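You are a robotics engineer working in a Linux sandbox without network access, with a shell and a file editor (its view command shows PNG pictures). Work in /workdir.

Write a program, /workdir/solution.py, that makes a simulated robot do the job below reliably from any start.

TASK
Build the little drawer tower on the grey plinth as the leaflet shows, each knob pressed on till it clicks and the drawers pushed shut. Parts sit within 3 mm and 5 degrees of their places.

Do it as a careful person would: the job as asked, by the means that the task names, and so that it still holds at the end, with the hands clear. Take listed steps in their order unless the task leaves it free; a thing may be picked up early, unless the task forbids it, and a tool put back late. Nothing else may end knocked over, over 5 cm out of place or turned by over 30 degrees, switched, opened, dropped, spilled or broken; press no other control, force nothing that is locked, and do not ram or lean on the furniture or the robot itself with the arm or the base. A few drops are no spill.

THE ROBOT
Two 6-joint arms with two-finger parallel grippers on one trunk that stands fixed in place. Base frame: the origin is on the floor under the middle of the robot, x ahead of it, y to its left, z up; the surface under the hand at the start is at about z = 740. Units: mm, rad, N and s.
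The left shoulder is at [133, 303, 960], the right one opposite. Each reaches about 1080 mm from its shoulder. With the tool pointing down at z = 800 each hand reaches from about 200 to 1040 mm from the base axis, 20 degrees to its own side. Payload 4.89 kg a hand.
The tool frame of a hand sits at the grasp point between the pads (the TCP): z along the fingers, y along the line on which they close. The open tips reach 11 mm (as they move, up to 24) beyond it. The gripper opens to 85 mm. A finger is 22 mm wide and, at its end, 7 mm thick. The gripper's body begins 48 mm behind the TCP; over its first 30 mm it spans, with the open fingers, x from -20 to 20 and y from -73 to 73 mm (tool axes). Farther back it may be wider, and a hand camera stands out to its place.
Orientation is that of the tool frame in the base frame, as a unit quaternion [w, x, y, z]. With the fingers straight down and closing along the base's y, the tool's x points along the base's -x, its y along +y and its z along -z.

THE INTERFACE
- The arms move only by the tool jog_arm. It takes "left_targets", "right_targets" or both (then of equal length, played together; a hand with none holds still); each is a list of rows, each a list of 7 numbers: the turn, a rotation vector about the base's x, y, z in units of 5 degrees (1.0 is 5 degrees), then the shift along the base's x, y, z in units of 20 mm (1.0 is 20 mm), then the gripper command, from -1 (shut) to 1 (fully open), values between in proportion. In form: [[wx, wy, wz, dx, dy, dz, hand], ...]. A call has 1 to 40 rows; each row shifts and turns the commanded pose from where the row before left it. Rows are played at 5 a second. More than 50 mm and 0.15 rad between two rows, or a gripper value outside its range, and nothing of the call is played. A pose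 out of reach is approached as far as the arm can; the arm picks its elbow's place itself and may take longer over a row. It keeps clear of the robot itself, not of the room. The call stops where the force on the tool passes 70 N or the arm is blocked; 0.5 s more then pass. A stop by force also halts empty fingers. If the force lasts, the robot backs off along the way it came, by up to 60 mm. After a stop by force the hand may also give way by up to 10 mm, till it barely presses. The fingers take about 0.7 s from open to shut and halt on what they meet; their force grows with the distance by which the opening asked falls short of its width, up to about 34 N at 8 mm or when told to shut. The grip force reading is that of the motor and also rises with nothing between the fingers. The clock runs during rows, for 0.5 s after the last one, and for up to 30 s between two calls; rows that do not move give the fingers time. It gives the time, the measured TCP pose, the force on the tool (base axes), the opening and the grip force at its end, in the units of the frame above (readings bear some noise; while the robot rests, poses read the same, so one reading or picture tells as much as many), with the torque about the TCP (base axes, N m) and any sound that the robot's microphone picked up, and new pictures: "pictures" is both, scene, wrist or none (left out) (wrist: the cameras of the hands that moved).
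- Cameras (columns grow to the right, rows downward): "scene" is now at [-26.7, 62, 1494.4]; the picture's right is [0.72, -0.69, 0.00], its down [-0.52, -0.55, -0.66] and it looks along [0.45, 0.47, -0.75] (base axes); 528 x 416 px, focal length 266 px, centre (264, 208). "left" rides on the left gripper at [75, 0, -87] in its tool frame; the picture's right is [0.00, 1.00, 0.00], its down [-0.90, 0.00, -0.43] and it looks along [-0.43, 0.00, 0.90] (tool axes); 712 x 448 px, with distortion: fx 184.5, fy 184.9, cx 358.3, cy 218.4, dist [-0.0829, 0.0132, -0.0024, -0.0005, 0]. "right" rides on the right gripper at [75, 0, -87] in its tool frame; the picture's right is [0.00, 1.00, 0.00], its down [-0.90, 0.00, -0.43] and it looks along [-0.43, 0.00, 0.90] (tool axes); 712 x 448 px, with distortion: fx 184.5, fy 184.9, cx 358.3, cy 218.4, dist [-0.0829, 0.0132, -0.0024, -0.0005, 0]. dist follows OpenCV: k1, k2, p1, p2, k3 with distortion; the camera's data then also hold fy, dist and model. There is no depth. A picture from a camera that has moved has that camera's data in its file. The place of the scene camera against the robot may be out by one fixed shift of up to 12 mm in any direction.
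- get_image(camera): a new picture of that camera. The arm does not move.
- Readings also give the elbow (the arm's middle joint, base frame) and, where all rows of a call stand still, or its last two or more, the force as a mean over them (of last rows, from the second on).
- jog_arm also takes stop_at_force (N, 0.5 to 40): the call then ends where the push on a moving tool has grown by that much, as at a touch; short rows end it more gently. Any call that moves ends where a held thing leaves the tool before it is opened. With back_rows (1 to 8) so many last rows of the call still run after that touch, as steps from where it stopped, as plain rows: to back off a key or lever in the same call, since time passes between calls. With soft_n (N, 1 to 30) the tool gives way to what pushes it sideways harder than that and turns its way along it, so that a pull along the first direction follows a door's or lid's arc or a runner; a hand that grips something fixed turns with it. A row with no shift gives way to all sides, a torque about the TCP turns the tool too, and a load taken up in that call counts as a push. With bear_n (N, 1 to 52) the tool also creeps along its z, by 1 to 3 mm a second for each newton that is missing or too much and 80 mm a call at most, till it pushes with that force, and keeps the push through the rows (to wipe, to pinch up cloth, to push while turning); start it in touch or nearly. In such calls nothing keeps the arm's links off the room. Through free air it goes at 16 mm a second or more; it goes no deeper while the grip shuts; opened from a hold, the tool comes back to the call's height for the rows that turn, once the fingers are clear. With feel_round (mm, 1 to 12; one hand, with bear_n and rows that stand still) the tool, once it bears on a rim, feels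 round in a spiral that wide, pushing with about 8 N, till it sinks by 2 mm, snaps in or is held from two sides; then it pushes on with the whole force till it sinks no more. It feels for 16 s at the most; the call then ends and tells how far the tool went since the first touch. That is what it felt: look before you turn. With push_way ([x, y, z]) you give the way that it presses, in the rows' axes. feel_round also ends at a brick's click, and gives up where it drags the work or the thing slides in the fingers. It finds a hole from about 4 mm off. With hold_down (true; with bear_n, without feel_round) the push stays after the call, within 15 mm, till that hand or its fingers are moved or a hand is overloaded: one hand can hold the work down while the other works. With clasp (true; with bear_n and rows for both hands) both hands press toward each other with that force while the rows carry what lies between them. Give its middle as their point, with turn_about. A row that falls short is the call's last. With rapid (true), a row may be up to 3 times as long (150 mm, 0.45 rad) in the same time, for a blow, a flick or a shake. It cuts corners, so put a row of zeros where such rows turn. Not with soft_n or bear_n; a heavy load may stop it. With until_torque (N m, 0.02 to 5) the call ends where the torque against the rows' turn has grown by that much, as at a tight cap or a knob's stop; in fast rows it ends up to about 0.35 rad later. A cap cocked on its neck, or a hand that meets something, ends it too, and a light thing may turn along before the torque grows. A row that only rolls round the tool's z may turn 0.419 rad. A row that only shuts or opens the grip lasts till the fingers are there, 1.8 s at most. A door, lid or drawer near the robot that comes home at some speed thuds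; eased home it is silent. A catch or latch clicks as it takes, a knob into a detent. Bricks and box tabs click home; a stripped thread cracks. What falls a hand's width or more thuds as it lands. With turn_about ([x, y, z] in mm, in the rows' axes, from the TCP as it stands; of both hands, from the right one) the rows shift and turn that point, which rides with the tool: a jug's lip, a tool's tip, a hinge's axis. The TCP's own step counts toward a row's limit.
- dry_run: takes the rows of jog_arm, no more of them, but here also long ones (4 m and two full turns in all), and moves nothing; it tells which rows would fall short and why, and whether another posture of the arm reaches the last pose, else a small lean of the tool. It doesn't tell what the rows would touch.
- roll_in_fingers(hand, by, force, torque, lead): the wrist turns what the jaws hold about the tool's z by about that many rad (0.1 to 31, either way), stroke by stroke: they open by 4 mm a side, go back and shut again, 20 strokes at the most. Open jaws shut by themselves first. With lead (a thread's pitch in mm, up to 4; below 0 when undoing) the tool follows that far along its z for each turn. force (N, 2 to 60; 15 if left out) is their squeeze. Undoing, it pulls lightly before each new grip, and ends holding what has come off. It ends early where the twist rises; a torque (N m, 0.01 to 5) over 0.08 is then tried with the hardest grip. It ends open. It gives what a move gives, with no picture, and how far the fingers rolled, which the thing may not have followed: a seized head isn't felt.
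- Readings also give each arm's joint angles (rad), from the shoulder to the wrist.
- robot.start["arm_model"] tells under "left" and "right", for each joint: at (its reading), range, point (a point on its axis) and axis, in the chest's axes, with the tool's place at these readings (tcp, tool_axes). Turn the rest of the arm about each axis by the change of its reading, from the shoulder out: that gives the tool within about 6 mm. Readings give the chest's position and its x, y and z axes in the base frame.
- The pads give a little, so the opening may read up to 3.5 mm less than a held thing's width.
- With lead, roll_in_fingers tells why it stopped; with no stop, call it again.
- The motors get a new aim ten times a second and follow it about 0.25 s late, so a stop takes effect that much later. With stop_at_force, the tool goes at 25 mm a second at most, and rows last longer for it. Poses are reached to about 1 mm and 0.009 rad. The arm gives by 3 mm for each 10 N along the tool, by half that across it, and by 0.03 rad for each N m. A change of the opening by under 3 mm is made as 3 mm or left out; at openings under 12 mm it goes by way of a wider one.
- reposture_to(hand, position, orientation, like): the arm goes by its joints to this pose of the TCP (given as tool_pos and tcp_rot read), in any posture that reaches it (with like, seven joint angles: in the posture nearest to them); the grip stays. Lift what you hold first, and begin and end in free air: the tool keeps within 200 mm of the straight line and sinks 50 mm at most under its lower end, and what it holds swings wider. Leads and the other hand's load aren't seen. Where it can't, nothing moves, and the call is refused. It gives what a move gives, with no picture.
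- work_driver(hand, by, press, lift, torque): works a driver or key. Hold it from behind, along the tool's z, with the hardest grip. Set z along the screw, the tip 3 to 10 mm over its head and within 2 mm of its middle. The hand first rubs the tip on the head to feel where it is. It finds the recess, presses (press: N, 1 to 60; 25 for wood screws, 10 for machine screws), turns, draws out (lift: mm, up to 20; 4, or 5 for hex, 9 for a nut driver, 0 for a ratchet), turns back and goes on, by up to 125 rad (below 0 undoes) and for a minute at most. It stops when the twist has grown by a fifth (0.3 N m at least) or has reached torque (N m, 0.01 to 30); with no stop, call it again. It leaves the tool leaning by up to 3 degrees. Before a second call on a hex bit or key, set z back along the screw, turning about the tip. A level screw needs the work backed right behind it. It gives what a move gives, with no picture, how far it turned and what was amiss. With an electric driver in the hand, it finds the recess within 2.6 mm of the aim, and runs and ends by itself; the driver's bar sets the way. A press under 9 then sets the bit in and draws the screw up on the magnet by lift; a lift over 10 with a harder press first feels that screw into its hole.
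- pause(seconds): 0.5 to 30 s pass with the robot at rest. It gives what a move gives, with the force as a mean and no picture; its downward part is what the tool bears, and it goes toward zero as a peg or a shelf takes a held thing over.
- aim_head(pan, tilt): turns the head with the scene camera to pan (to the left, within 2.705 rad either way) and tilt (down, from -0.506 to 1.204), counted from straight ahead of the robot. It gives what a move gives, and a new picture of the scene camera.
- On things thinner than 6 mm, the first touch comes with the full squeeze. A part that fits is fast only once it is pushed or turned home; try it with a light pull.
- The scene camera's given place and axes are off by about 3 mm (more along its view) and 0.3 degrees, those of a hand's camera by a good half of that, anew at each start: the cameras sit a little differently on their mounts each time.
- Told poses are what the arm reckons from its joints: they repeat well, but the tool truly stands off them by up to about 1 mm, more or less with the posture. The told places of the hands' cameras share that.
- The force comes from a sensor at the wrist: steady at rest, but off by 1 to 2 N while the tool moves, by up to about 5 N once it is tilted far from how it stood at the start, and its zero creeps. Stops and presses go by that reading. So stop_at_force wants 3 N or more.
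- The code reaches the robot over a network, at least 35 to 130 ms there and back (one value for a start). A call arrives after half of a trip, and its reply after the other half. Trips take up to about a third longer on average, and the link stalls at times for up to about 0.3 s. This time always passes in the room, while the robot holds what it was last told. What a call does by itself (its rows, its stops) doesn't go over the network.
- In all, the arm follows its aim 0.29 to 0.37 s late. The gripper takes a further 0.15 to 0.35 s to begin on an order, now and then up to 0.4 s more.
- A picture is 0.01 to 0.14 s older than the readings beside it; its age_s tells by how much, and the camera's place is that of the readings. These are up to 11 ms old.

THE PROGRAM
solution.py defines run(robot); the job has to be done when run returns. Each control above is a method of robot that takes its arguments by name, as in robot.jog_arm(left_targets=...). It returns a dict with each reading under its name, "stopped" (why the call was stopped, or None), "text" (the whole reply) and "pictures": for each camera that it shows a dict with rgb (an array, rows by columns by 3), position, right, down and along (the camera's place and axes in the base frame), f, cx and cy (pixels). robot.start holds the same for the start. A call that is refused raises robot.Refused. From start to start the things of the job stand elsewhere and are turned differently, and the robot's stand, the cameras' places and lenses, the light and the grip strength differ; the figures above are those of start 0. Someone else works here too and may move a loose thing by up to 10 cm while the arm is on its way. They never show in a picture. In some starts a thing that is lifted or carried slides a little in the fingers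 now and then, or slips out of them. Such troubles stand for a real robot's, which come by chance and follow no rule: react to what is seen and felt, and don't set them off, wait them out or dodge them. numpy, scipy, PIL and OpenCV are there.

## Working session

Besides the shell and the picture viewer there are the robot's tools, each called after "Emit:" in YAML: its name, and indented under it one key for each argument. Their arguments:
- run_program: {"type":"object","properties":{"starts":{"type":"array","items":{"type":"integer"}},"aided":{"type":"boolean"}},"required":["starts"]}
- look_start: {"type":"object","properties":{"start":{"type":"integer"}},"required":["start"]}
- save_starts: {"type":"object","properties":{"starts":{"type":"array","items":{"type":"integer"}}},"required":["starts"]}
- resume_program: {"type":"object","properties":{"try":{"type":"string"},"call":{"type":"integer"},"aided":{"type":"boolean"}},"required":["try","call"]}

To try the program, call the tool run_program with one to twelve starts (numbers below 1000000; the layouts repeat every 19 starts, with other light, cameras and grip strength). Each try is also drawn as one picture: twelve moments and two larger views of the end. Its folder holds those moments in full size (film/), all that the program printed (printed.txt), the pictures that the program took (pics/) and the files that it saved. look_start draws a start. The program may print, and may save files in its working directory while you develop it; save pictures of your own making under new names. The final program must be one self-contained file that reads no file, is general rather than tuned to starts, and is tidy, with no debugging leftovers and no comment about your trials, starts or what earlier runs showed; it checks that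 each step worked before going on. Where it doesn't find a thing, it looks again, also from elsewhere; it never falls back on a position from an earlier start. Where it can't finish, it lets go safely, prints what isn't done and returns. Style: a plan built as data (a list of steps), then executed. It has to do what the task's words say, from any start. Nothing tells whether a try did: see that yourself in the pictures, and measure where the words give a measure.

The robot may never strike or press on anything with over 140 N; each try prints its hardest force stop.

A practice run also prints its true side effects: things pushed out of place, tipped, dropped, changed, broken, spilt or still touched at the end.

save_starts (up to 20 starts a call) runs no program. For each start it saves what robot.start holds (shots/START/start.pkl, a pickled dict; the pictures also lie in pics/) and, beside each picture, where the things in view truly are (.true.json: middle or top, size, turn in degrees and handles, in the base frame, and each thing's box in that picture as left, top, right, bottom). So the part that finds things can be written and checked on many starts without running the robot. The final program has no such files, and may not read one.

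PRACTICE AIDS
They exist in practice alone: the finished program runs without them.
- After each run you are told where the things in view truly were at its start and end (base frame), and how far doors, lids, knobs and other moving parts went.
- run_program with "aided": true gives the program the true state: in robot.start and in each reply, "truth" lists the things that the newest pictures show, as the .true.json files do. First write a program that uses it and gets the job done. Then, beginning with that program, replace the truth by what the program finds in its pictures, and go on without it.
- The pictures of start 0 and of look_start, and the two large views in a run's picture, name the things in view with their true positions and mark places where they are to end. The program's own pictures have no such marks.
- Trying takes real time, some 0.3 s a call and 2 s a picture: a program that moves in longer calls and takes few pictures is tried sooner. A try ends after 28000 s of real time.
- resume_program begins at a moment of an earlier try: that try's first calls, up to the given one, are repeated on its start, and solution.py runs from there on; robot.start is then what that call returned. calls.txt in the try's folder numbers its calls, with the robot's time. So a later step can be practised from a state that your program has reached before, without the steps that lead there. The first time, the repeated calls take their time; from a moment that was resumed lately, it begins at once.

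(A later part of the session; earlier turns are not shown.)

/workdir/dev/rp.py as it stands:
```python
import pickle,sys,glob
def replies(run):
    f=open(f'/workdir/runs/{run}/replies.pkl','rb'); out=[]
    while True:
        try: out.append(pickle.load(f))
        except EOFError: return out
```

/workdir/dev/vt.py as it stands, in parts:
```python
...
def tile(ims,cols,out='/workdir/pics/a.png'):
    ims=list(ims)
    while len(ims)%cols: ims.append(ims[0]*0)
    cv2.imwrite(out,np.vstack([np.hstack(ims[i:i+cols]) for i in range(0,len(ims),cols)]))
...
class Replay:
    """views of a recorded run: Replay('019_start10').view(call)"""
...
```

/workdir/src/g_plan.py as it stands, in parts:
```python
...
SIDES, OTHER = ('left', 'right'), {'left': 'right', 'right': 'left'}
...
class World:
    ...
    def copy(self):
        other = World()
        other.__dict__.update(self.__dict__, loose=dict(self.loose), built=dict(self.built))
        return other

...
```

```bash
cd /workdir; cat src/i_build.py
```

```text
# ---------------------------------------------------------------- getting about and looking

SURVEY = [('left', (450, 600), 10), ('left', (720, 330), 15), ('left', (620, 120), 15),
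          ('right', (560, -250), 10), ('right', (680, 20), 15)]   # side, place of the hand, its tilt outward
OVERHEAD = 1100.0                                     # a height for the hand that is above all things
AHEAD = np.array([720.0, 320.0, DESK_HEIGHT])         # the middle of what the arms can reach


class Scout:
    """Moves the arms clear of all things, and keeps the world up to date with what their cameras show."""

    def __init__(self, robot):
        self.doubts = {}                              # what has to be looked at again, with its last known pose
        self.world = World()
        self.arms = {side: Arm(robot, side, self.world, self.doubts) for side in SIDES}
        self.unseen = []                              # room that is not known to be free
        self.busy = SIDES[0]                          # the side whose arm worked last
        self.tries = 0                                # how often the present step has gone wrong

    def carrier(self):
        return next((arm for arm in self.arms.values() if arm.part), None)

    def obstacles(self, arm):
        return Obstacles(self.world.solids() + self.arms[OTHER[arm.side]].solids() + self.unseen)

    def travel(self, arm, goal, opening=None):
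        load = carry(inverse(arm.grip), skin(shape_of(arm.part))) if arm.part else None
        if opening is not None and opening < arm.opening - 1:
            arm.shut_to(opening)
        end = joints_for(arm.side, goal)
        widest = max(arm.width, opening or 0)
        path = np.isfinite(end).all() and route(arm.side, arm.joints, end, widest, self.obstacles(arm), load)
        if not path:
            self.rise(arm)
            raise Setback(f'there is no free way for the {arm.side} hand')
        if opening is not None and opening > arm.opening + 1:
            arm.opening = opening
        arm.follow(path)

    def rise(self, arm):
        """Takes a hand that may be hemmed in gently up to where it has room."""
        above = shift(np.outer((50, 100, 150), Z)) @ arm.target
        free = np.isfinite(strain(arm.side, above[:, None], arm.width, self.obstacles(arm)))
        free &= above[:, 2, 3] < OVERHEAD
        if free.any():
            arm.feel(above[free.argmax()], 5.0)

    def park(self, side):
        arm, goal = self.arms[side], posture(side, self.world.parked[side])[0]
        if apart(arm.target, goal)[0] > 5:
            self.travel(arm, goal)

    def use(self, side):
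        self.park(OTHER[side])
        self.busy = side
        return self.arms[side]

    def whim(self, count):
        """Random costs that grow with the tries, so that what went wrong is not done in just the same way again."""
        return CHANCE.random(count) * min(self.tries, 4) / 4

    @property
    def lenience(self):
        """How much less of a thing's edges need show after some tries, as in a poor light."""
        return 0.015 * min(self.tries, 7)

    def glance(self, point, distance, earlier, line=0 * X):
        """A picture of the point, or of a place near it, unlike the earlier ones: from above or aslant along a line."""
        tilts, azimuths, rolls = grid((45,) if line.any() else (0, 17, 34), range(0, 360, 45), range(0, 360, 45)).T
        rays = heading(azimuths) * heading(tilts)[:, 1:2] - Z * heading(tilts)[:, :1]
        eyes = point - distance * rays
        tools = aim(rays, heading(rolls), eyes) @ turn(Y, 8) @ shift(-LENS)
        sameness = sum(3 * np.exp(-np.sum((eyes - view.eye) ** 2, 1) / (0.55 * distance) ** 2) for view in earlier)
        worth = 10 * np.abs(rays @ line) - tilts / 60 - sameness
        offers = []
        for arm in [self.carrier()] if self.carrier() else self.arms.values():
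            side, obstacles = arm.side, self.world.obstacles(arm.side, more=self.unseen)
            costs = strain(side, tools[:, None], arm.width, obstacles) - worth + self.whim(len(tools))
            costs += np.linalg.norm(np.nan_to_num(joints_for(side, tools) - arm.joints) * LEVERS, axis=1) / 900
            if arm.part:
                load = carry(tools @ inverse(arm.grip), skin(shape_of(arm.part)))
                costs[obstacles.gaps(load).min(1) < SAFE] = np.inf
            offers.append((costs.min(), arm, tools[costs.argmin()]))
        cost, arm, tool = min(offers, key=first)
        if cost == np.inf:
            inward = (AHEAD - point) * (1, 1, 0)
            return self.glance(point + 80 * unit(inward), distance, earlier) if np.linalg.norm(inward) > 80 else []
        self.travel(self.use(arm.side), tool)
        return [arm.look()]

    def find(self, names, views, centre, radius, distance, looks, hints=()):
        """Finds loose things around a centre, looking from other places while some are missing. Returns the views.

        Things for which there are hints have gone astray, and may lie in any way.
        """
        world, near, middle = self.world, [], np.append(centre[:2], DESK_HEIGHT + 30)
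        for attempt in range(4):
            for aside in heading(CHANCE.uniform(0, 360) + 120 * np.arange(3 if attempt else looks)):
                near += self.glance(middle + aside * radius * attempt / 4, distance, near)
            mess = min(1 + attempt, 2) if hints else attempt // 3
            found = recognise(names, views + near, centre, radius * (1 + attempt / 3), world.things(names), mess, hints,
                              0.025 * attempt)
            if len(found) == len(names):
                break
        world.loose.update(found)
        for name in found:
            self.doubts.pop(name, None)
        return views + near

    def survey(self):
        """Looks over the whole desk from high up, then closer at the parts."""
        world, views = self.world, []
        world.forget()
        self.unseen = [block((420, 2000), (-1500, 1800), (0, OVERHEAD - 70))]
        for arm in self.arms.values():
            arm.straight(shift((OVERHEAD - arm.target[2, 3]) * Z) @ arm.target)
            world.parked[arm.side] = joints_for(arm.side, aim(-Z, -X, (450, 480, OVERHEAD) * MIRROR[arm.side]))
        for side, place, tilt in SURVEY:
            place = np.append(place + 40 * self.whim(2), OVERHEAD)
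            self.travel(self.use(side), aim(-Z, MOUNT * MIRROR[side] - place, place) @ turn(Y, -tilt))
            views.append(self.arms[side].look())

        def seek(names, centre, *search):
            views[:] = self.find(names, views, centre, *search)
            missing = [name for name in names if name not in world.loose and name not in KNOBS]
            if missing:
                raise Setback('these were not found: ' + ', '.join(missing))

        seek(DRAWERS, AHEAD - 150 * Y, 480, 450, 0)
        seek(['drawer tray'], world.middle(DRAWERS), 160, 450, 0)
        seek(['frame tray'], AHEAD + 200 * Y, 480, 450, 0)
        seek(['plinth'], world.middle(TRAYS), 200, 450, 0)
        seek(['leaflet'], world.middle(['plinth']), 520, 450, 0)
        world.loose.update({name: on_desk(world.loose[name]) for name in TRAYS})
        world.fence()
        self.unseen = [block((230, 2000), (-1500, 1800), (0, DESK_HEIGHT + 135))]
        seek(DRAWERS, world.middle(['drawer tray']), 270, 290, 3)
        seek(KNOBS, world.middle(['drawer tray']), 190, 260, 0)
        seek(['plinth'], world.middle(['plinth']), 60, 240, 1)
        seek(FRAMES + ['top'], world.middle(['frame tray']), 220, 270, 3)
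        self.unseen = []
        self.doubts.clear()
        self.doubts.update({name: world.loose['drawer tray'] for name in KNOBS if name not in world.loose})
        world.tower = on_desk(world.loose.pop('plinth'))
        world.built['plinth'] = np.eye(4)

    def look_over(self, place):
        """Sees what has moved around a place, and looks for the parts there that are astray."""
        world, doubts, views = self.world, self.doubts, []

        def near(T):
            return np.linalg.norm(T[:2, 3] - place[:2, 3]) < 220

        for _ in range(3):
            views += self.glance(np.append(place[:2, 3], DESK_HEIGHT + 30), 300, views)
        if not views:
            raise Setback('there is no place to look from')
        if near(world.tower):
            world.tower = on_desk(find_tower(world.stack(), world.tower, views, world.things([*world.built, *doubts])))
        for name in PARTS:
            if name in world.loose and name not in doubts and near(world.loose[name]):
                score, T = inspect(kind_of(name), world.loose[name], views, world.things([name, *doubts]))
                log('   still there?', name, round(score, 2), show(inverse(world.loose[name]) @ T))  #DBG
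                (world.loose if score > kind_of(name).doubtful else doubts)[name] = T
        for name in [name for name in doubts if name not in PARTS and near(doubts[name])]:
            del doubts[name]
        astray = [name for name in doubts if near(doubts[name])]
        if astray:
            hints = [(name, T) for name in astray for T in (doubts[name], *world.perches(name, doubts[name], views))]
            views = self.find(astray, views, place[:3, 3], 170 + 10 * self.tries, 300, 0, hints)
        for name in astray:
            if name in DRAWERS and name not in doubts and lying(T := world.loose[name]):
                views += self.glance(centre_of(DRAWER, T), 220, [], T[:3, 1])
                log('   ends', [[round(float(studdedness(P, [v], [])), 2) for v in views] for P in (T, T @ REVERSED)])  #DBG
                world.loose[name] = right_way_round(kind_of(name), T, views, world.things([name]))
        for name in astray: log('  refound', name, *((show(world.loose[name]), true_error(name, world.loose[name])) if name not in doubts else ['NO']))  #DBG

    def sharpen(self, name, view):
        """Measures a loose part in a near view."""
        world, shape = self.world, shape_of(name)
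        others = neighbours(shape, world.loose[name], world.things([name]))
        found = fit(shape, world.loose[name], [view], (3, 3, 1.5), (1.5, 1.5, 2.5), others)
        level = world.settled(name, found.pose)
        if level is not found.pose:
            found = fit(shape, level, [view], (1, 1, 0.4), (0.2, 0.2, 1), others)
        log('   sharpen', name, f'{found.support:.2f}', round(found.seen), 'change', show(inverse(world.loose[name]) @ found.pose), true_error(name, found.pose))  #DBG
        if found.support < (0.38 if shape is DRAWER else 0.46) - self.lenience:
            raise Setback(f'the {name} is not where it was')
        world.loose[name] = found.pose
        if shape is DRAWER and lying(found.pose) and studdedness(found.pose, [view], others) < -0.06:
            world.loose[name] = found.pose @ REVERSED
            del self.doubts[name]
            raise Setback(f'the {name} lies the other way round')

    def sight_tower(self, view, without=(), mm=2.5):
        """Fits the tower by all its parts but those named; further off only if it does not show where it was."""
        world, shape = self.world, self.world.stack(without)
        others = neighbours(shape, world.tower, world.things(set(world.built) - set(without)))
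        guess = on_desk(world.tower)
        found, wide = (fit(shape, guess, [view], (off, off, 0.8), (0.15, 0.15, min(0.6 * off, 4)), others)
                       for off in (mm, 9))
        log('   tower', f'{found.support:.2f} {wide.support:.2f}', round(found.seen), 'change', show(inverse(world.tower) @ found.pose), show(inverse(world.tower) @ wide.pose) if wide.support > found.support + 0.04 else '', true_error('plinth', found.pose))  #DBG
        return wide if found.support < min(0.55, wide.support - 0.04 - 2 / (found.seen + 1)) else found

    def measure_tower(self, view, without=(), mm=2.5):
        found = self.sight_tower(view, without, mm)
        if found.seen < 5:
            return
        if found.support < 0.35 - self.lenience / 2 or apart(found.pose, self.world.tower)[0] > 12:
            self.doubts['tower'] = self.world.tower
            raise Setback('the tower is not where it was')
        self.world.tower = found.pose

    def measure_part(self, name, view, mm, degrees):
        """Measures a part of the tower. Returns the fit, with the pose in the tower's axes."""
        world = self.world
        found = fit(shape_of(name), world.tower @ world.built[name], [view], mm, degrees, world.things([name]),
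                    world.tower[:3, :3])
        log('   check', name, f'{found.support:.2f}', round(found.seen), show(inverse(world.tower @ world.built[name]) @ found.pose))  #DBG
        return found._replace(pose=inverse(world.tower) @ found.pose)

    def in_place(self, name, view):
        """Whether a view shows a part in the tower where it should be."""
        world, sort = self.world, kind_of(name)
        self.measure_tower(view, [name] * (len(world.built) > 2))
        sought, allowed = PLAY[sort.shape]
        found = self.measure_part(name, view, *sought)
        colour = coverage(sort.shape, world.tower @ found.pose, [view], sort.likeness, world.things([name]))
        log('   colour', round(colour, 2))  #DBG
        return (found.support * min(colour / 0.6, 1) > 0.4
                and np.all(np.less(apart(found.pose, world.built[name]), allowed)))

    def vantage(self, arm, home, step):
        """A picture from that pose around the home pose from which the place of the step shows best."""
        world, obstacles = self.world, self.obstacles(arm)
        if step.action == 'stack':
            points = carry(world.tower @ seat(FRAME, step.level), grid((-56, -25, 25, 56), (-52, 0, 52), (4,)))
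        else:
            points = carry(world.tower @ seat(DRAWER, step.level), grid((-52, -26, 0, 26, 52), (-5,), (-2, 20, 42)))
        choices = grid(range(-110, 111, 55), range(-110, 111, 55), (0, 45, 90), (0, 20, -20))
        offsets, yaws = choices[:, :3] @ world.tower[:3, :3].T, choices[:, 3]
        goals = shift(home[:3, 3] + offsets) @ turn(Z, yaws) @ pose(home[:3, :3])
        costs = strain(arm.side, goals[:, None], arm.width, obstacles) / 10 + self.whim(len(goals)) / 2
        costs += np.linalg.norm(offsets, axis=1) / 700 + np.abs(yaws) / 250
        if arm.part:
            costs[obstacles.gaps(carry(goals @ inverse(arm.grip), skin(shape_of(arm.part)))).min(1) < 10] = np.inf
        things = world.things()
        for k in np.flatnonzero(np.isfinite(costs)):
            view = arm.view(goals[k])
            nearness = np.minimum(150 / np.linalg.norm(points - view.eye, axis=1), 1.1)
            costs[k] -= np.mean(view.in_sight(points, things) * nearness)
        if costs.min() == np.inf:
            raise Setback('there is no place to look from')
        log('   vantage', round(costs.min(), 2), choices[costs.argmin()], '#', call_no())  #DBG
        self.travel(arm, goals[costs.argmin()])
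        return arm.look()


# ---------------------------------------------------------------- doing the job
< truncated lines 262-288 >
...     # the latter where a fit or a plan comes to nothing
                log('SETBACK', call_no(), setback)  #DBG
                self.trouble = setback
        return False

    def carry_out(self, step):
        """Does a step if those that it builds on are done, or says why it is not done; then empties the hands."""
        log('STEP', *step, '#', call_no())  #DBG
        if step.needs not in self.world.built or self.carrier():
            print(f'Not done: {step.action} the {step.part}, as an earlier step failed.')
        elif not self.persist(self.attempt, step):
            print(f'Not done: {step.action} the {step.part}, as {self.trouble}.')
        self.persist(self.let_go)

    def attempt(self, step):
        world, name = self.world, step.part
        self.stop_holding()
        if name in self.doubts and name in world.built:
            world.loose[name] = world.tower @ world.built.pop(name)
        for doubt in (name, 'tower', 'hand'):
            if doubt in self.doubts:
                self.look_over(self.doubts[doubt])
        if name in self.doubts:
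            raise Setback(f'the {name} is not to be seen')
        if len(world.built) == 1 and (apart(self.found, world.tower)[0] > 10 or not world.free_lane(self.site, 0.0)):
            self.found, self.site = world.tower, choose_site(world, self.plan)
            log('site', show(inverse(world.tower) @ self.site), DBG)  #DBG
        if name in world.loose:
            world.adopt(step)
        if name not in world.built or step.action in ('push shut', 'press on'):
            self.actions[step.action](step)

    # ---- taking and leaving parts

    def take(self, name, way):
        arm, world = self.use(way.side), self.world
        log('  take', name, way.side, round(way.cost, 2), 'grip', show(way.grip), '#', call_no())  #DBG
        self.travel(arm, way.origin @ way.grip @ BACK[0], way.grips.opening)
        before = self.doubts[name] = world.loose[name]
        self.sharpen(name, arm.look())
        goal = world.loose[name] @ inverse(before) @ way.origin @ way.grip
        arm.straight(goal @ BACK[0], goal @ BACK[1])
        if arm.feel(goal, 4.0, 5.0) < 3:
            arm.grasp(name, way, goal)
        if not arm.part:
            arm.straight(arm.target @ BACK[0])
            raise Setback(f'the fingers did not get hold of the {name}')
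        del world.loose[name], self.doubts[name]
        arm.straight(LIFT @ arm.target)
        arm.look()
        return arm

    def set_down(self, arm, goal):
        name = arm.part
        self.travel(arm, shift(40 * Z) @ goal @ arm.grip)
        arm.look()
        arm.straight(shift(30 * Z) @ goal @ arm.grip)
        arm.feel(shift(-5 * Z) @ goal @ arm.grip, 3.5, 3.0)
        self.world.loose[name] = self.world.settled(name, arm.held)
        arm.release()

    def let_go(self):
        """Takes the hand off the tower, and sets down what is held: in a free place, or else where it was taken."""
        self.stop_holding()
        arm = self.carrier()
        if arm:
            way = self.tries % 2 == 0 and self.world.stopover(arm.part, arm.hold())
            self.set_down(self.use(arm.side), way.goal if way else arm.taken.origin)

    def withdraw(self):
        for side in (self.busy, OTHER[self.busy]):
            self.park(side)

    def fetch(self, step):
        """Has a hand hold the step's part so that it can be built in. Returns the arm and the place in the tower."""
        world, name = self.world, step.part
        for _ in range(4):
            arm, (goals, stroke) = self.carrier(), world.homing(step, self.site)
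            choice = arm and self.use(arm.side).hold()
            ways = world.ways(name, goals, stroke, choice)
            ways = world.with_hold(ways) if step.action == 'press on' else ways
            if ways and (not arm or arm.sure):
                way = ways[(self.tries - self.misses) // 3 % len(ways)]
                return arm or self.take(name, way), inverse(world.tower) @ way.goal
            onward = [(side, world.placings(name, side, GRIPS[shape_of(name)], goals, stroke)[0]) for side in SIDES]
            placeable = any(len(grips.poses) for _, grips in onward)
            way = placeable and (world.stopover(name, choice, onward) or world.stopover(name, choice))
            log('  stopover', way and (way.side, round(way.cost, 1), show(way.goal)))  #DBG
            if not way:
                break
            self.set_down(arm or self.take(name, way), way.goal)
        self.doubts.update({name: world.loose[name]} if name in world.loose else {}, tower=world.tower)
        raise Setback(f'there is no way to bring the {name} to the tower')

    # ---- working at the tower

    @contextlib.contextmanager
    def closing_in(self, arm):
        """Begins with a look at the part in the hand. After a setback the hand backs off to where it began."""
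        start, view = arm.target, arm.look()
        if not arm.sure:
            raise Setback(f'the {arm.part} does not lie right in the fingers')
        try:
            yield view
        except Setback:
            arm.straight(start if arm.part else arm.target @ BACK[0], step=10.0)
            raise

    def miss(self, arm, patience=4):
        """The setback of a part that has failed to go in. Now and then it has the tower looked over, or a new grip."""
        self.misses += 1
        arm.sure &= self.misses % patience > 0
        if self.misses % 3 == 0:
            self.doubts['tower'] = self.world.tower
        return Setback(f'the {arm.part} did not go into its place')

    def finish(self, arm, step, offset=np.eye(4)):
        """Lets go of a part in the tower and makes sure that it stays there."""
        world, name = self.world, step.part
        world.build(name, step.level)
        world.built[name] = offset @ world.built[name]
        self.doubts[name] = world.tower @ world.built[name]
        arm.release()
        view = arm.look()
        self.stop_holding()
        if not (self.in_place(name, view) or self.in_place(name, self.vantage(arm, arm.target, step))):
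            raise Setback(f'the {name} is not in its place')
        del self.doubts[name]

    def hold_down(self, holder, cost, tool):
        if cost == np.inf:
            raise Setback('there is no way to hold the tower down')
        spot = self.world.tower @ seat(TOP, 3)
        self.travel(holder, spot @ shift(30 * Z) @ tool, 0.0)
        self.holder = holder
        if holder.feel(spot @ shift(-5 * Z) @ tool, 5.0) > 12:
            raise Setback('the hand stopped short of the top')
        holder.rest(5, bear_n=35, hold_down=True, push_way=[0, 0, -1])
        log('   hold', show(inverse(spot @ tool) @ holder.pose), holder.force)  #DBG

    def stop_holding(self):
        holder, self.holder = self.holder, None
        if holder:
            above = shift(45 * Z) @ holder.target
            holder.play(between(holder.target, above, 8.0)[1:])       # some of this only takes the push off
            holder.straight(above)

    # ---- the steps

    def stack(self, step):
        """Sets a frame or the top on the pegs below it. With the first frame, the plinth is slid to the site."""
        world = self.world
        arm, place = self.fetch(step)
        self.measure_tower(self.vantage(arm, shift(35 * Z) @ world.tower @ place @ arm.grip, step))
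        goal = world.tower @ place @ shift([*NUDGES[self.misses % len(NUDGES)], 0])
        self.travel(arm, shift(26 * Z) @ goal @ arm.grip)
        with self.closing_in(arm):
            for height in (15, 10):
                arm.straight(shift(height * Z) @ goal @ arm.grip)
            log('   hover', show(inverse(goal) @ arm.held))  #DBG
            arm.feel(shift(-4 * Z) @ goal @ arm.grip, 5.0, 2.0)
            log('   seated', show(inverse(goal) @ arm.held), arm.force)  #DBG
            if abs(arm.held[2, 3] - goal[2, 3]) > 2.8:
                raise self.miss(arm)
            if step.level == 0:
                world.tower = world.tower @ place @ inverse(seat(FRAME, 0))
                site = aim(Z, self.site[:3, 0], (*self.site[:2, 3], world.tower[2, 3]))
                if sum(apart(world.tower, site)) > 6:
                    self.doubts['tower'] = site
                    arm.go(between(world.tower, site, 6, 2)[1:] @ inverse(world.tower) @ arm.target)
                    world.tower = self.doubts.pop('tower')
        self.finish(arm, step)

    def slide_in(self, step):
        """Slides a drawer into its bay as far as the fingers allow. The tower gives way easily, so it is watched."""
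        world = self.world
        arm, place = self.fetch(step)
        self.measure_tower(self.vantage(arm, world.tower @ place @ STROKES[DRAWER][0] @ arm.grip, step))
        across, up = NUDGES[self.misses % len(NUDGES)]
        start = world.tower @ place @ shift((across, 0, up)) @ STROKES[DRAWER][0]
        self.travel(arm, start @ arm.grip)
        with self.closing_in(arm):
            for way in (5, 10):
                arm.straight(start @ shift(way * Y) @ arm.grip)
            log('   ready', show(inverse(start) @ arm.held))  #DBG
            if (arm.feel(shift(16 * start[:3, 1]) @ arm.target, 3.0, 2.0) > 5
                    or (inverse(world.tower) @ self.sight_tower(arm.look()).pose)[1, 3] > 5):
                raise self.miss(arm)
            to_go = (inverse(arm.held) @ world.tower @ place)[1, 3] - PROUD
            left = arm.feel(shift(to_go * start[:3, 1]) @ arm.target, 5.0)
            log('   in', round(left, 1), show(inverse(world.tower @ place) @ arm.held), arm.force)  #DBG
            if left > 12:
                raise self.miss(arm)
            self.measure_tower(arm.look())
        self.finish(arm, step, shift(-(PROUD + left) * Y))

    def push_shut(self, step):
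        """Pushes a drawer with the fingertips on both sides of its stud, unless it is known to be shut, and looks."""
        world, name = self.world, step.part
        offers = [(*world.push(side, step), side) for side in SIDES]
        cost, tool, side = min(offers, key=lambda offer: offer[0] + (offer[2] != self.busy))
        if cost == np.inf:
            raise Setback(f'there is no way to push the {name}')
        arm, face = self.use(side), world.tower @ seat(KNOB, step.level)
        if world.built[name][1, 3] < SHUT:
            self.travel(arm, face @ shift(world.standing_out(name) * Z) @ tool, STRADDLE)
            left = arm.feel(face @ shift(-1.0 * Z) @ tool, 5.0)
            log('   pushed', round(left, 1), arm.force)  #DBG
            world.built[name][1, 3] = SHUT - max(left - 2, 0)
            arm.straight(face @ shift((45 + left) * Z) @ tool)
        view = self.vantage(arm, face @ shift(45 * Z) @ tool, step)
        self.measure_tower(view, [name])
        found = self.measure_part(name, view, (0.7, 4, 0.05), 0.3)
        if found.support < 0.42 - self.lenience or SHUT - found.pose[1, 3] > 2.8 + 0.8 * min(self.tries, 2):
            world.built[name][1, 3] = min(found.pose[1, 3], SHUT - 1)
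            raise Setback(f'the {name} is not shut')
        world.build(name, step.level)

    def press_on(self, step):
        """Presses a knob onto a drawer's stud till it clicks, while the other hand holds the tower down."""
        if step.part not in self.world.built:
            self.press_in_grip(step)
        if not self.world.clicked:
            self.press_head(step)

    def press_in_grip(self, step):
        """Brings a knob to its stud and presses. It may fail to click where the fingertips meet the drawer first."""
        world, drawer = self.world, step.needs
        arm, place = self.fetch(step)
        self.measure_tower(self.vantage(arm, world.tower @ place @ shift(40 * Z) @ arm.grip, step))
        self.travel(arm, world.tower @ place @ shift(40 * Z) @ arm.grip)
        self.hold_down(self.arms[OTHER[arm.side]], *world.hold(arm.side, world.tower @ place @ arm.grip))
        arm.straight(world.tower @ place @ shift(28 * Z) @ arm.grip)
        with self.closing_in(arm) as view:
            self.measure_tower(view, (), 1.0)
            found = self.measure_part(drawer, view, (0.7, 0.5, 0.5), 0.3)
            goal = world.tower @ found.pose @ inverse(world.built[drawer]) @ place
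            for distance in (16, 11):
                arm.straight(goal @ shift(distance * Z) @ arm.grip)
            log('   ready', show(inverse(goal) @ arm.held))  #DBG
            world.clicked = False
            arm.feel(goal @ shift(-9 * Z) @ arm.grip, 18.0, 1.5)
            log('   pressed', show(inverse(goal) @ arm.held), arm.force, world.clicked)  #DBG
            if not world.clicked:
                arm.rest(5, bear_n=22, feel_round=4, push_way=(-goal[:3, 2]).tolist())
                log('   felt round', show(inverse(goal) @ arm.held), arm.force, world.clicked)  #DBG
            if not world.clicked:
                pressed = arm.target
                arm.straight(shift(20 * goal[:3, 2]) @ pressed, step=5.0)
                if SHUT - self.measure_part(drawer, arm.look(), (0.7, 12, 0.5), 0.3).pose[1, 3] < 8:
                    raise self.miss(arm, 2)
                arm.feel(shift(-14 * goal[:3, 2]) @ pressed, 18.0, 1.5)     # the drawer came along: the knob is half on
        self.finish(arm, step)

    def press_head(self, step):
        """Presses a knob that is half on with the shut fingertips on its head."""
        world, name = self.world, step.part
        cost, tool, side = min(((*world.poke(side, step), side) for side in SIDES), key=first)
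        if cost == np.inf:
            raise Setback(f'there is no way to press the {name} home')
        arm = self.use(side)
        self.measure_tower(self.vantage(arm, world.tower @ world.built[name] @ shift(30 * Z) @ tool, step))
        goal = world.tower @ world.built[name]
        self.travel(arm, goal @ shift(30 * Z) @ tool, 0.0)
        self.hold_down(self.arms[OTHER[side]], *world.hold(side, goal @ tool))
        arm.straight(goal @ shift(12 * Z) @ tool)
        arm.feel(goal @ shift(-12 * Z) @ tool, 20.0 + 2 * min(self.tries, 4), 1.5)
        log('   poked', show(inverse(goal @ tool) @ arm.pose), arm.force, world.clicked)  #DBG
        arm.straight(goal @ shift(30 * Z) @ tool)
        self.stop_holding()
        if not world.clicked:
            if not self.in_place(name, self.vantage(arm, arm.target, step)):
                self.doubts[name] = goal
            raise Setback(f'the {name} has not clicked')


def run(robot):
    builder = Builder(robot)
    if not builder.persist(builder.survey):
        print(f'Not done: nothing is built, as {builder.trouble}.')
        return
    for name, T in builder.world.loose.items(): log('  ', name, true_error(name, T))  #DBG
    builder.plan = make_plan(builder.world)
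    for step in builder.plan:
        builder.carry_out(step)
    if not builder.persist(builder.withdraw):
        print(f'The hands are clear but not drawn back, as {builder.trouble}.')
```

```bash
cd /workdir; ls runs/038_start233 | head -20; sed -n '205,232p' runs/038_start233/calls.txt | cut -c1-220; ls runs/038_start233/pics | awk -F_ '$1>=205 && $1<=232' | grep png | tr '\n' ' '; sed -n 258,292p src/i_build.py
```

```text
calls.txt
film
film.png
log.txt
pics
printed.txt
replies.pkl
solution.py
205 436.8 s jog_arm
206 437.9 s jog_arm
207 441.2 s jog_arm
208 443.3 s jog_arm
209 445.2 s jog_arm
210 445.3 s get_image
211 447.2 s jog_arm
212 448.4 s jog_arm
213 450.9 s jog_arm
214 451.0 s get_image
215 455.7 s jog_arm
216 460.6 s jog_arm
217 460.7 s get_image
218 462.4 s jog_arm
219 464.5 s jog_arm
220 466.7 s jog_arm
221 466.7 s get_image
222 468.3 s jog_arm
223 468.4 s get_image
224 473.5 s jog_arm
225 473.6 s get_image
226 477.9 s jog_arm
227 478.0 s get_image
228 485.6 s jog_arm
229 485.6 s get_image
230 487.1 s jog_arm
231 487.1 s get_image
232 500.2 s jog_arm
207_left.png 210_left.png 215_left.png 221_right.png 225_right.png 228_right.png 230_right.png         return arm.look()


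# ---------------------------------------------------------------- doing the job

TRIES = 20
NUDGES = 0.55 * np.array([(0, 0), (0, 2), (0, -2), (-2, 1), (2, -1),     # changes of aim, one after each miss
                          (0, 4), (0, -4), (-4, -1), (4, 1)])


class Builder(Scout):
    """Carries the steps out."""

    def __init__(self, robot):
        super().__init__(robot)
        self.plan = []
        self.actions = {'stack': self.stack, 'slide in': self.slide_in, 'push shut': self.push_shut,
                        'press on': self.press_on}
        self.found = self.site = np.eye(4)            # where the plinth lay, and the pose chosen for the tower
        self.holder = None                            # the arm that holds the tower down
        self.misses = 0                               # how often the present part has failed to go in
        self.trouble = None                           # the last setback

    def persist(self, action, *arguments):
        """Does something, and again after each setback. Returns whether it came to an end."""
        self.misses = 0
        for self.tries in range(TRIES):
            try:
                action(*arguments)
                return True
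            except (Setback, ValueError) as setback:      # the latter where a fit or a plan comes to nothing
                log('SETBACK', call_no(), setback)  #DBG
                self.trouble = setback
        return False
```

```bash
cd /workdir; cat dev/vt.py; cat src/h_arm.py
```

```text
import sys,pickle,json,glob,os,time
sys.path.insert(0,'/workdir/dev')
for f in sorted(glob.glob('/workdir/src/*.py')): exec(compile(open(f).read(),f,'exec'))
def log(*a): pass
def show(T): return '(' + ' '.join(f'{v:.1f}' for v in T[:3, 3]) + '|' + ' '.join(f'{v:.1f}' for v in np.degrees(Rotation.from_matrix(T[:3, :3]).as_rotvec())) + ')'
def call_no(): return 0
def true_error(*a): return ''
def truth_pose(t):
    n=t['name']; c=np.array(t['centre'],float); R=turn(Z,t.get('yaw',0))
    if 'plinth' in n: return 'plinth',PLINTH,shift([*c[:2],t['foot_top_z'][0]])@R
    if n=='tower frame': return 'frame',FRAME,shift([*c[:2],t['foot_top_z'][0]])@R
    if n=='tower top': return 'top',TOP,shift([*c[:2],t['foot_top_z'][0]])@R
    if 'little' in n: return n.split()[1],DRAWER,shift([*c[:2],t['foot_top_z'][0]])@R@turn(X,-90)@shift([0,-112,-20.5])
    if 'knob' in n: return 'knob',KNOB,shift([*c[:2],t['foot_top_z'][0]])@R
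    return None
def q2T(p,q): return pose(Rotation.from_quat([q[1],q[2],q[3],q[0]]).as_matrix(),p)
def load(d,n,slip=np.eye(4)):
    r=pickle.load(open(f'/workdir/{d}/{n}.pkl','rb')); T=pose(r['R'],r['p']); v=View(r['pic'],T,slip@inverse(T)@camera_pose(r['pic']),r['width']); v.rec=r; return v
def start_view(s,side,slip=np.eye(4)):
    d=pickle.load(open(f'/workdir/shots/{s}/start.pkl','rb'))
    T=q2T(d[side+'_tool_pos'],d[side+'_tcp_rot']); return View(d['pictures'][side],T,slip@inverse(T)@camera_pose(d['pictures'][side]),d[side+'_gripper_width'])
def overlay(v,items,box=None,sc=3,others=None,label=''):
    if box is None:
        px=np.vstack([v.project(carry(T,s.corners)) for s,T in items]); c=np.clip((px.min(0)+px.max(0))/2,[110,80],[600,368]).astype(int); box=(c[0]-110,c[1]-80,c[0]+110,c[1]+80)
    im=cv2.resize(v.rgb[box[1]:box[3],box[0]:box[2],::-1].clip(0,255).astype(np.uint8),None,fx=sc,fy=sc,interpolation=cv2.INTER_CUBIC)
    for k,(s,T) in enumerate(items):
        p,a,sh,_=v.edges(s,T,[o for j,o in enumerate(items) if j!=k] if others is None else others)
        for u in (v.project(p[sh])-box[:2]+0.5)*sc-0.5: cv2.circle(im,(int(u[0]*16),int(u[1]*16)),12,[(0,0,255),(0,255,0),(255,0,0),(0,255,255)][k%4],-1,cv2.LINE_AA,4)
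    cv2.putText(im,str(label),(5,22),0,.7,(0,0,255),2)
    return im
def tile(ims,cols,out='/workdir/pics/a.png'):
    ims=list(ims)
    while len(ims)%cols: ims.append(ims[0]*0)
    cv2.imwrite(out,np.vstack([np.hstack(ims[i:i+cols]) for i in range(0,len(ims),cols)]))
np.set_printoptions(precision=2,suppress=True,linewidth=170)
def tune(score,d,steps,passes=3):
    d=dict(d); best=score(d)
    for p in range(passes):
        for k in steps:
            h=steps[k]/(1+p*0.5)
            for _ in range(4):
                a,b=score({**d,k:d[k]-h}),score({**d,k:d[k]+h})
                if max(a,b)<=best:
                    x=d[k]+0.5*h*(a-b)/min(a-2*best+b,-1e-9); s=score({**d,k:x})
                    if s>best: d[k],best=x,s
                    break
                d[k],best=(d[k]-h,a) if a>b else (d[k]+h,b)
        print({k:round(float(v),2) for k,v in d.items()},round(best,4),flush=True)
    return d
_slips={}
def slips(s):
    if s not in _slips:
        out={}
        for side in('left','right'):
            v=start_view(s,side); f=fit(v.pads,v.tool,[v],2.5,0.1,axes=v.tool[:3,:3]); out[side]=inverse(f.pose)@v.tool
        _slips[s]=out
    return _slips[s]
def dview(s,n):
    p=f'/workdir/data/{s}/{n}.pkl'
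    if not os.path.exists(p): return None
    side=pickle.load(open(p,'rb'))['side']; return load(f'data/{s}',n,slips(s)[side])
def dthings(s): return [x for x in map(truth_pose,pickle.load(open(f'/workdir/data/{s}/things.pkl','rb'))) if x]
def resting(shape,R):
    c=carry(R,shape.corners); return shift([-c[:,0].mean(),-c[:,1].mean(),-c[:,2].min()])@R
def all_truth(s): return pickle.load(open(f'/workdir/data/{s}/things.pkl','rb'))
def truth_things(ts):
    out={};n={'frame':0,'knob':0}
    for t in ts:
        x=truth_pose(t); name=t['name']
        if x:
            k=x[0]
            if k in n: n[k]+=1; k=f'{k} {n[k]}'
            if x[1] is DRAWER: k+=' drawer'
            out[k]=x[2]
        elif name in('frame tray','drawer tray','leaflet'): out[name]=shift([*t['centre'][:2],740])@turn(Z,t['yaw'])
    return out
def err(name,T,truth):
    s=kind_of(name); best=None
    for n,P in truth.items():
        if kind_of(n) is s:
            for a in np.arange(0,360,s.period or 2):
                d=np.linalg.norm(centre_of(s.shape,T)-centre_of(s.shape,P)); an=apart(T,P@turn(Z,a))[1]
                if best is None or d+an*.01<best[0]+best[1]*.01: best=(d,an)
    return best or (999,999)
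def true_world(s):
    w=World(); w.loose=truth_things(all_truth(s)); w.fence(); w.tower=w.loose.pop('plinth'); w.built['plinth']=np.eye(4); return w
from rp import replies
class Replay:
    """views of a recorded run: Replay('019_start10').view(call)"""
    def __init__(s,run):
        s.R=replies(run); st=s.R[0][2]
        class Rb: start=st
        s.arms={k:Arm(Rb,k,World(),{}) for k in SIDES}
    def arm(s,i):
        side=s.R[i][1]['camera']; a=s.arms[side]; j=i
        while s.R[j][0]=='get_image': j-=1
        a.note(s.R[j][2]); a.picture=s.R[i][2]['pictures'][side]; return a
    def view(s,i): a=s.arm(i); return a.view(a.pose)
    def pics(s): return [i for i,r in enumerate(s.R) if r[0]=='get_image']
    def truth(s,i): return s.R[i][2].get('truth')
def parse(t):
    a,b=t.strip('()').split('|'); return pose(Rotation.from_rotvec(np.radians(np.array(b.split(),float))).as_matrix(),np.array(a.split(),float))


# ---------------------------------------------------------------- moving an arm

SLIDES = [(0.7, 0.2, 0.1, 3), (4, 5, 0.1, 4), (2, 3, 5, 6), (9, 14, 0.1, 6)]     # mm, swing and sag in degrees, rounds


class Setback(Exception):
    """Something did not go as it should."""


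class Arm:
    """One arm with its gripper and camera. `pose` is as measured; `target` is where the last row aimed."""

    def __init__(self, robot, side, world, doubts):
        self.robot, self.side, self.world = robot, side, world
        self.doubts = doubts                          # where it notes a part that slips out, or a touch by the hand
        self.part = self.grip = self.taken = None     # the part held; the tool's pose in its axes; the Way of taking it
        self.sure = True                              # whether that grip can be trusted
        self.note(robot.start)
        self.target, self.opening = self.pose, self.width
        self.picture = robot.start['pictures'][side]
        self.lens = inverse(self.pose) @ camera_pose(self.picture)
        view = self.view(self.pose)
        fingers = fit(view.pads, self.pose, [view], 2.5, 0.1, axes=self.pose[:3, :3])
        if fingers.support > 0.5:
            self.lens = inverse(fingers.pose) @ view.camera

    def note(self, reply):
        w, x, y, z = reply[f'{self.side}_tcp_rot']
        self.pose = pose(Rotation.from_quat([x, y, z, w]).as_matrix(), reply[f'{self.side}_tool_pos'])
        self.width = reply[f'{self.side}_gripper_width']
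        self.force = np.array(reply[f'{self.side}_contact_force'])
        self.world.clicked |= bool(re.search('^heard.*(snap|click)', reply.get('text', ''), re.MULTILINE))

    @property
    def joints(self):
        near = joints_for(self.side, shift(np.outer([0, -3, -10], unit(self.target[:3, 3]))) @ self.target)
        return near[np.isfinite(near).all(1).argmax()]

    @property
    def held(self):
        """The pose of the part in the hand."""
        return self.pose @ inverse(self.grip)

    def solids(self):
        solids = arm_solids(self.side, self.joints, self.width)
        return solids + (moved(walls_of(shape_of(self.part)), self.held) if self.part else [])

    def play(self, poses, **options):
        """Goes through the poses, one in each row. Returns whether the arm went all the way."""
        poses = np.concatenate([self.target[None], poses])
        turns, shifts = twist(poses[:-1], poses[1:])
        hand = np.full(len(turns), min(2 * self.opening / FULL_OPENING - 1, 1))
        rows = np.column_stack([np.degrees(turns) / 5, shifts / 20, hand])
        for some_rows in np.array_split(rows, math.ceil(len(rows) / 40)):
            try:
                reply = self.robot.jog_arm(**{f'{self.side}_targets': some_rows.tolist()}, **options)
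            except self.robot.Refused as refusal:
                self.target = self.pose
                raise Setback(f'a move was refused ({refusal})') from None
            self.note(reply)
            if reply['stopped']:
                break
        turn_off, shift_off = twist(poses[-1], self.pose)
        self.target = self.pose
        if not reply['stopped'] and np.linalg.norm(shift_off) < 1.5:      # half of a small miss is the joints' play
            self.target = pose(Rotation.from_rotvec(-turn_off / 2).as_matrix() @ self.pose[:3, :3],
                               self.pose[:3, 3] - shift_off / 2)
        if self.part and self.width < 0.4 * self.taken.grips.width:
            name, self.part = self.part, None
            self.doubts[name] = self.held
            raise Setback(f'the {name} slipped out of the fingers')
        return not reply['stopped']

    def rest(self, rows, **options):
        return self.play(np.array([self.target] * rows), **options)

    def shut_to(self, opening):
        self.opening = opening
        self.rest(5)

    def go(self, poses):
        """Goes through the poses and makes sure that the hand has come to the last one, without touching anything."""
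        way = np.concatenate([self.target[None], poses])
        went = self.play(poses)
        if not went or np.linalg.norm(self.force) > 10:
            self.doubts['hand'] = self.pose
            row = apart(way, self.pose)[0].argmin()
            earlier = np.flatnonzero(apart(way[:row], self.pose)[0] > 30) if row else []
            self.play(between(self.target, way[max(earlier, default=0)])[1:])
            raise Setback(f'the {self.side} hand was stopped on its way')
        if 2 < apart(self.pose, poses[-1])[0] < 25:
            self.play(between(self.target, poses[-1])[[-1, -1]])
        mm, degrees = apart(self.pose, poses[-1])
        if mm > 4 or degrees > 2:
            raise Setback(f'the {self.side} hand did not arrive')

    def straight(self, *goals, step=25.0):
        legs = [between(a, b, step, 5.0)[1:] for a, b in zip([self.target, *goals], goals)]
        self.go(np.concatenate([rows for leg in legs for rows in (leg, leg[-1:])]))

    def follow(self, postures):
        legs = []
        for a, b in zip(postures, postures[1:]):
            fine = posture(self.side, np.linspace(a, b, 41))[0]
            mm, degrees = apart(fine[:-1], fine[1:])
            leg = posture(self.side, np.linspace(a, b, 2 + int(40 * max(mm.max() / 40, degrees.max() / 7.5))))[0]
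            legs += [leg[1:], leg[-1:], leg[-1:]]
        self.go(np.concatenate(legs))

    def feel(self, goal, newtons, step=4.0):
        """Goes straight toward the goal until it is there or meets this much force. Returns the way left."""
        self.play(between(self.target, goal, step)[1:], stop_at_force=newtons)
        return apart(self.pose, goal)[0]

    def grasp(self, name, way, goal):
        """Shuts the fingers on a part, and opens them again unless both the width and a picture bear the grip out."""
        self.shut_to(0.0)
        off, width = inverse(goal) @ self.pose, way.grips.width
        log('   width', self.width, 'at', show(off))  #DBG
        if max(width - 4, width / 2) < self.width < width + 3:
            grip = way.grip @ shift(off[:3, 3] * (1, 0, 1)) @ turn(Y, math.degrees(twist(np.eye(4), off)[0][1]))
            self.part, self.taken, self.sure = name, way._replace(grip=grip), True
            self.look()
        if not (self.part and self.sure):
            self.part = None
            self.shut_to(way.grips.opening)

    def release(self):
        """Opens the fingers and draws them back."""
        self.part = None
        self.shut_to(self.taken.grips.opening)
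        self.straight(self.target @ BACK[0], step=15.0)

    def hold(self):
        """The present grip as the only choice for the planner."""
        return [(self.side, self.taken.grips._replace(poses=self.grip[None], costs=np.zeros(1)))]

    def view(self, tool):
        """The last picture with the geometry that it has when the tool is at this pose."""
        view = View(self.picture, tool, self.lens, self.width)
        view.load = [(shape_of(self.part), tool @ inverse(self.grip))] if self.part else []
        return view

    def look(self):
        self.picture = self.robot.get_image(camera=self.side)['pictures'][self.side]
        if self.part:
            self.gauge()
        return self.view(self.pose)

    def gauge(self):
        """Measures how the part lies in the fingers: much as it was taken, unless the picture shows that it slid."""
        shape, view = shape_of(self.part), View(self.picture, self.pose, self.lens, self.width)
        guess, pinch = self.pose @ inverse(self.taken.grip), self.pose[:3, 3] + 15 * self.pose[:3, 2]
        axes = aim(self.pose[:3, 1], centre_of(shape, guess) - view.eye)[:3, :3]
        around = neighbours(shape, guess, self.world.things([self.part]))
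        shows = 0.05 if shape is KNOB else 1.0        # the picture tells neither a knob's distance nor its lean
        best, *others = (fit(shape, guess, [view], (mm * shows, mm, 0.08), shows * np.array([sag, sag, swing]), around,
                             axes, rounds, pinch) for mm, swing, sag, rounds in SLIDES)
        for found in others:
            slide = np.abs(carry(found.pose, shape.corners) - carry(best.pose, shape.corners)).max()
            if found.support > best.support + (0.05 if slide > 2 else 0.12):
                log('   SLID', f'{best.support:.2f} {found.support:.2f}', show(inverse(self.pose) @ found.pose @ self.taken.grip))  #DBG
                best, self.taken = found, self.taken._replace(grip=inverse(found.pose) @ self.pose)
        log('   in hand', self.part, f'{best.support:.2f}', [round(float(f.support), 2) for f in others], round(best.seen), 'off', show(self.taken.grip @ inverse(self.pose) @ best.pose), 'w', self.width)  #DBG
        self.grip = inverse(best.pose) @ self.pose
        self.sure &= best.support > (0.33 if shape is KNOB else 0.4)
```

```bash
cd /workdir; cat > dev/t61.py <<'E'
from vt import *
R=Replay('038_start233')
ims=[]
for i in [210,214,217,221,223,225,227,229,231]:
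    r=R.R[i]; side=r[1]['camera']; im=np.array(r[2]['pictures'][side]['rgb'])[:,:,::-1].copy(); cv2.putText(im,f'{i} {side}',(5,22),0,.7,(0,0,255),2); ims.append(im)
tile(ims,3)
for i in range(208,233):
    r=R.R[i]
    if r[0]=='jog_arm':
        for s in SIDES:
            if s+'_targets' in r[1]: print(i,s,len(r[1][s+'_targets']),r[2][s+'_tool_pos'],r[2][s+'_contact_force'],r[2]['stopped'],[l for l in r[2]['text'].split('\n') if 'heard' in l])
E
cd dev; OMP_NUM_THREADS=1 python t61.py
```

```text
208 right 5 [552.1, 467.2, 782.6] [1.3, -0.3, 0.6] None []
209 right 6 [546.0, 417.6, 831.9] [0.5, -0.1, 0.8] None []
211 left 6 [559.4, 548.4, 958.5] [0.0, -0.4, -0.3] None []
212 left 2 [560.0, 549.3, 972.2] [0.7, -0.1, -0.1] None []
213 right 3 [545.3, 418.1, 832.4] [0.6, 0.3, 1.2] None []
215 left 17 [197.1, 796.3, 1140.1] [0.3, 0.2, -0.1] None []
216 right 21 [483.6, 226.3, 822.1] [-1.9, -0.2, 2.5] None []
218 right 5 [507.4, 235.8, 796.9] [-1.9, -0.2, 3.0] None []
219 right 7 [529.6, 245.1, 773.1] [-2.2, -0.5, 3.0] None []
220 right 5 [530.0, 244.8, 773.8] [-1.5, -0.9, 5.3] None []
222 right 4 [529.4, 245.2, 842.2] [-1.9, 0.8, -0.1] None []
224 right 21 [492.3, 434.8, 875.3] [0.9, 0.3, 1.1] None []
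226 right 16 [500.9, 436.8, 938.7] [1.0, 0.1, 1.0] None []
228 right 34 [526.4, 425.5, 938.8] [0.0, -0.6, 1.5] None []
230 right 3 [526.5, 425.5, 938.8] [-0.3, -0.5, 1.6] None []
232 right 9 [370.1, 383.7, 812.8] [2.3, 0.3, 0.1] None []
```

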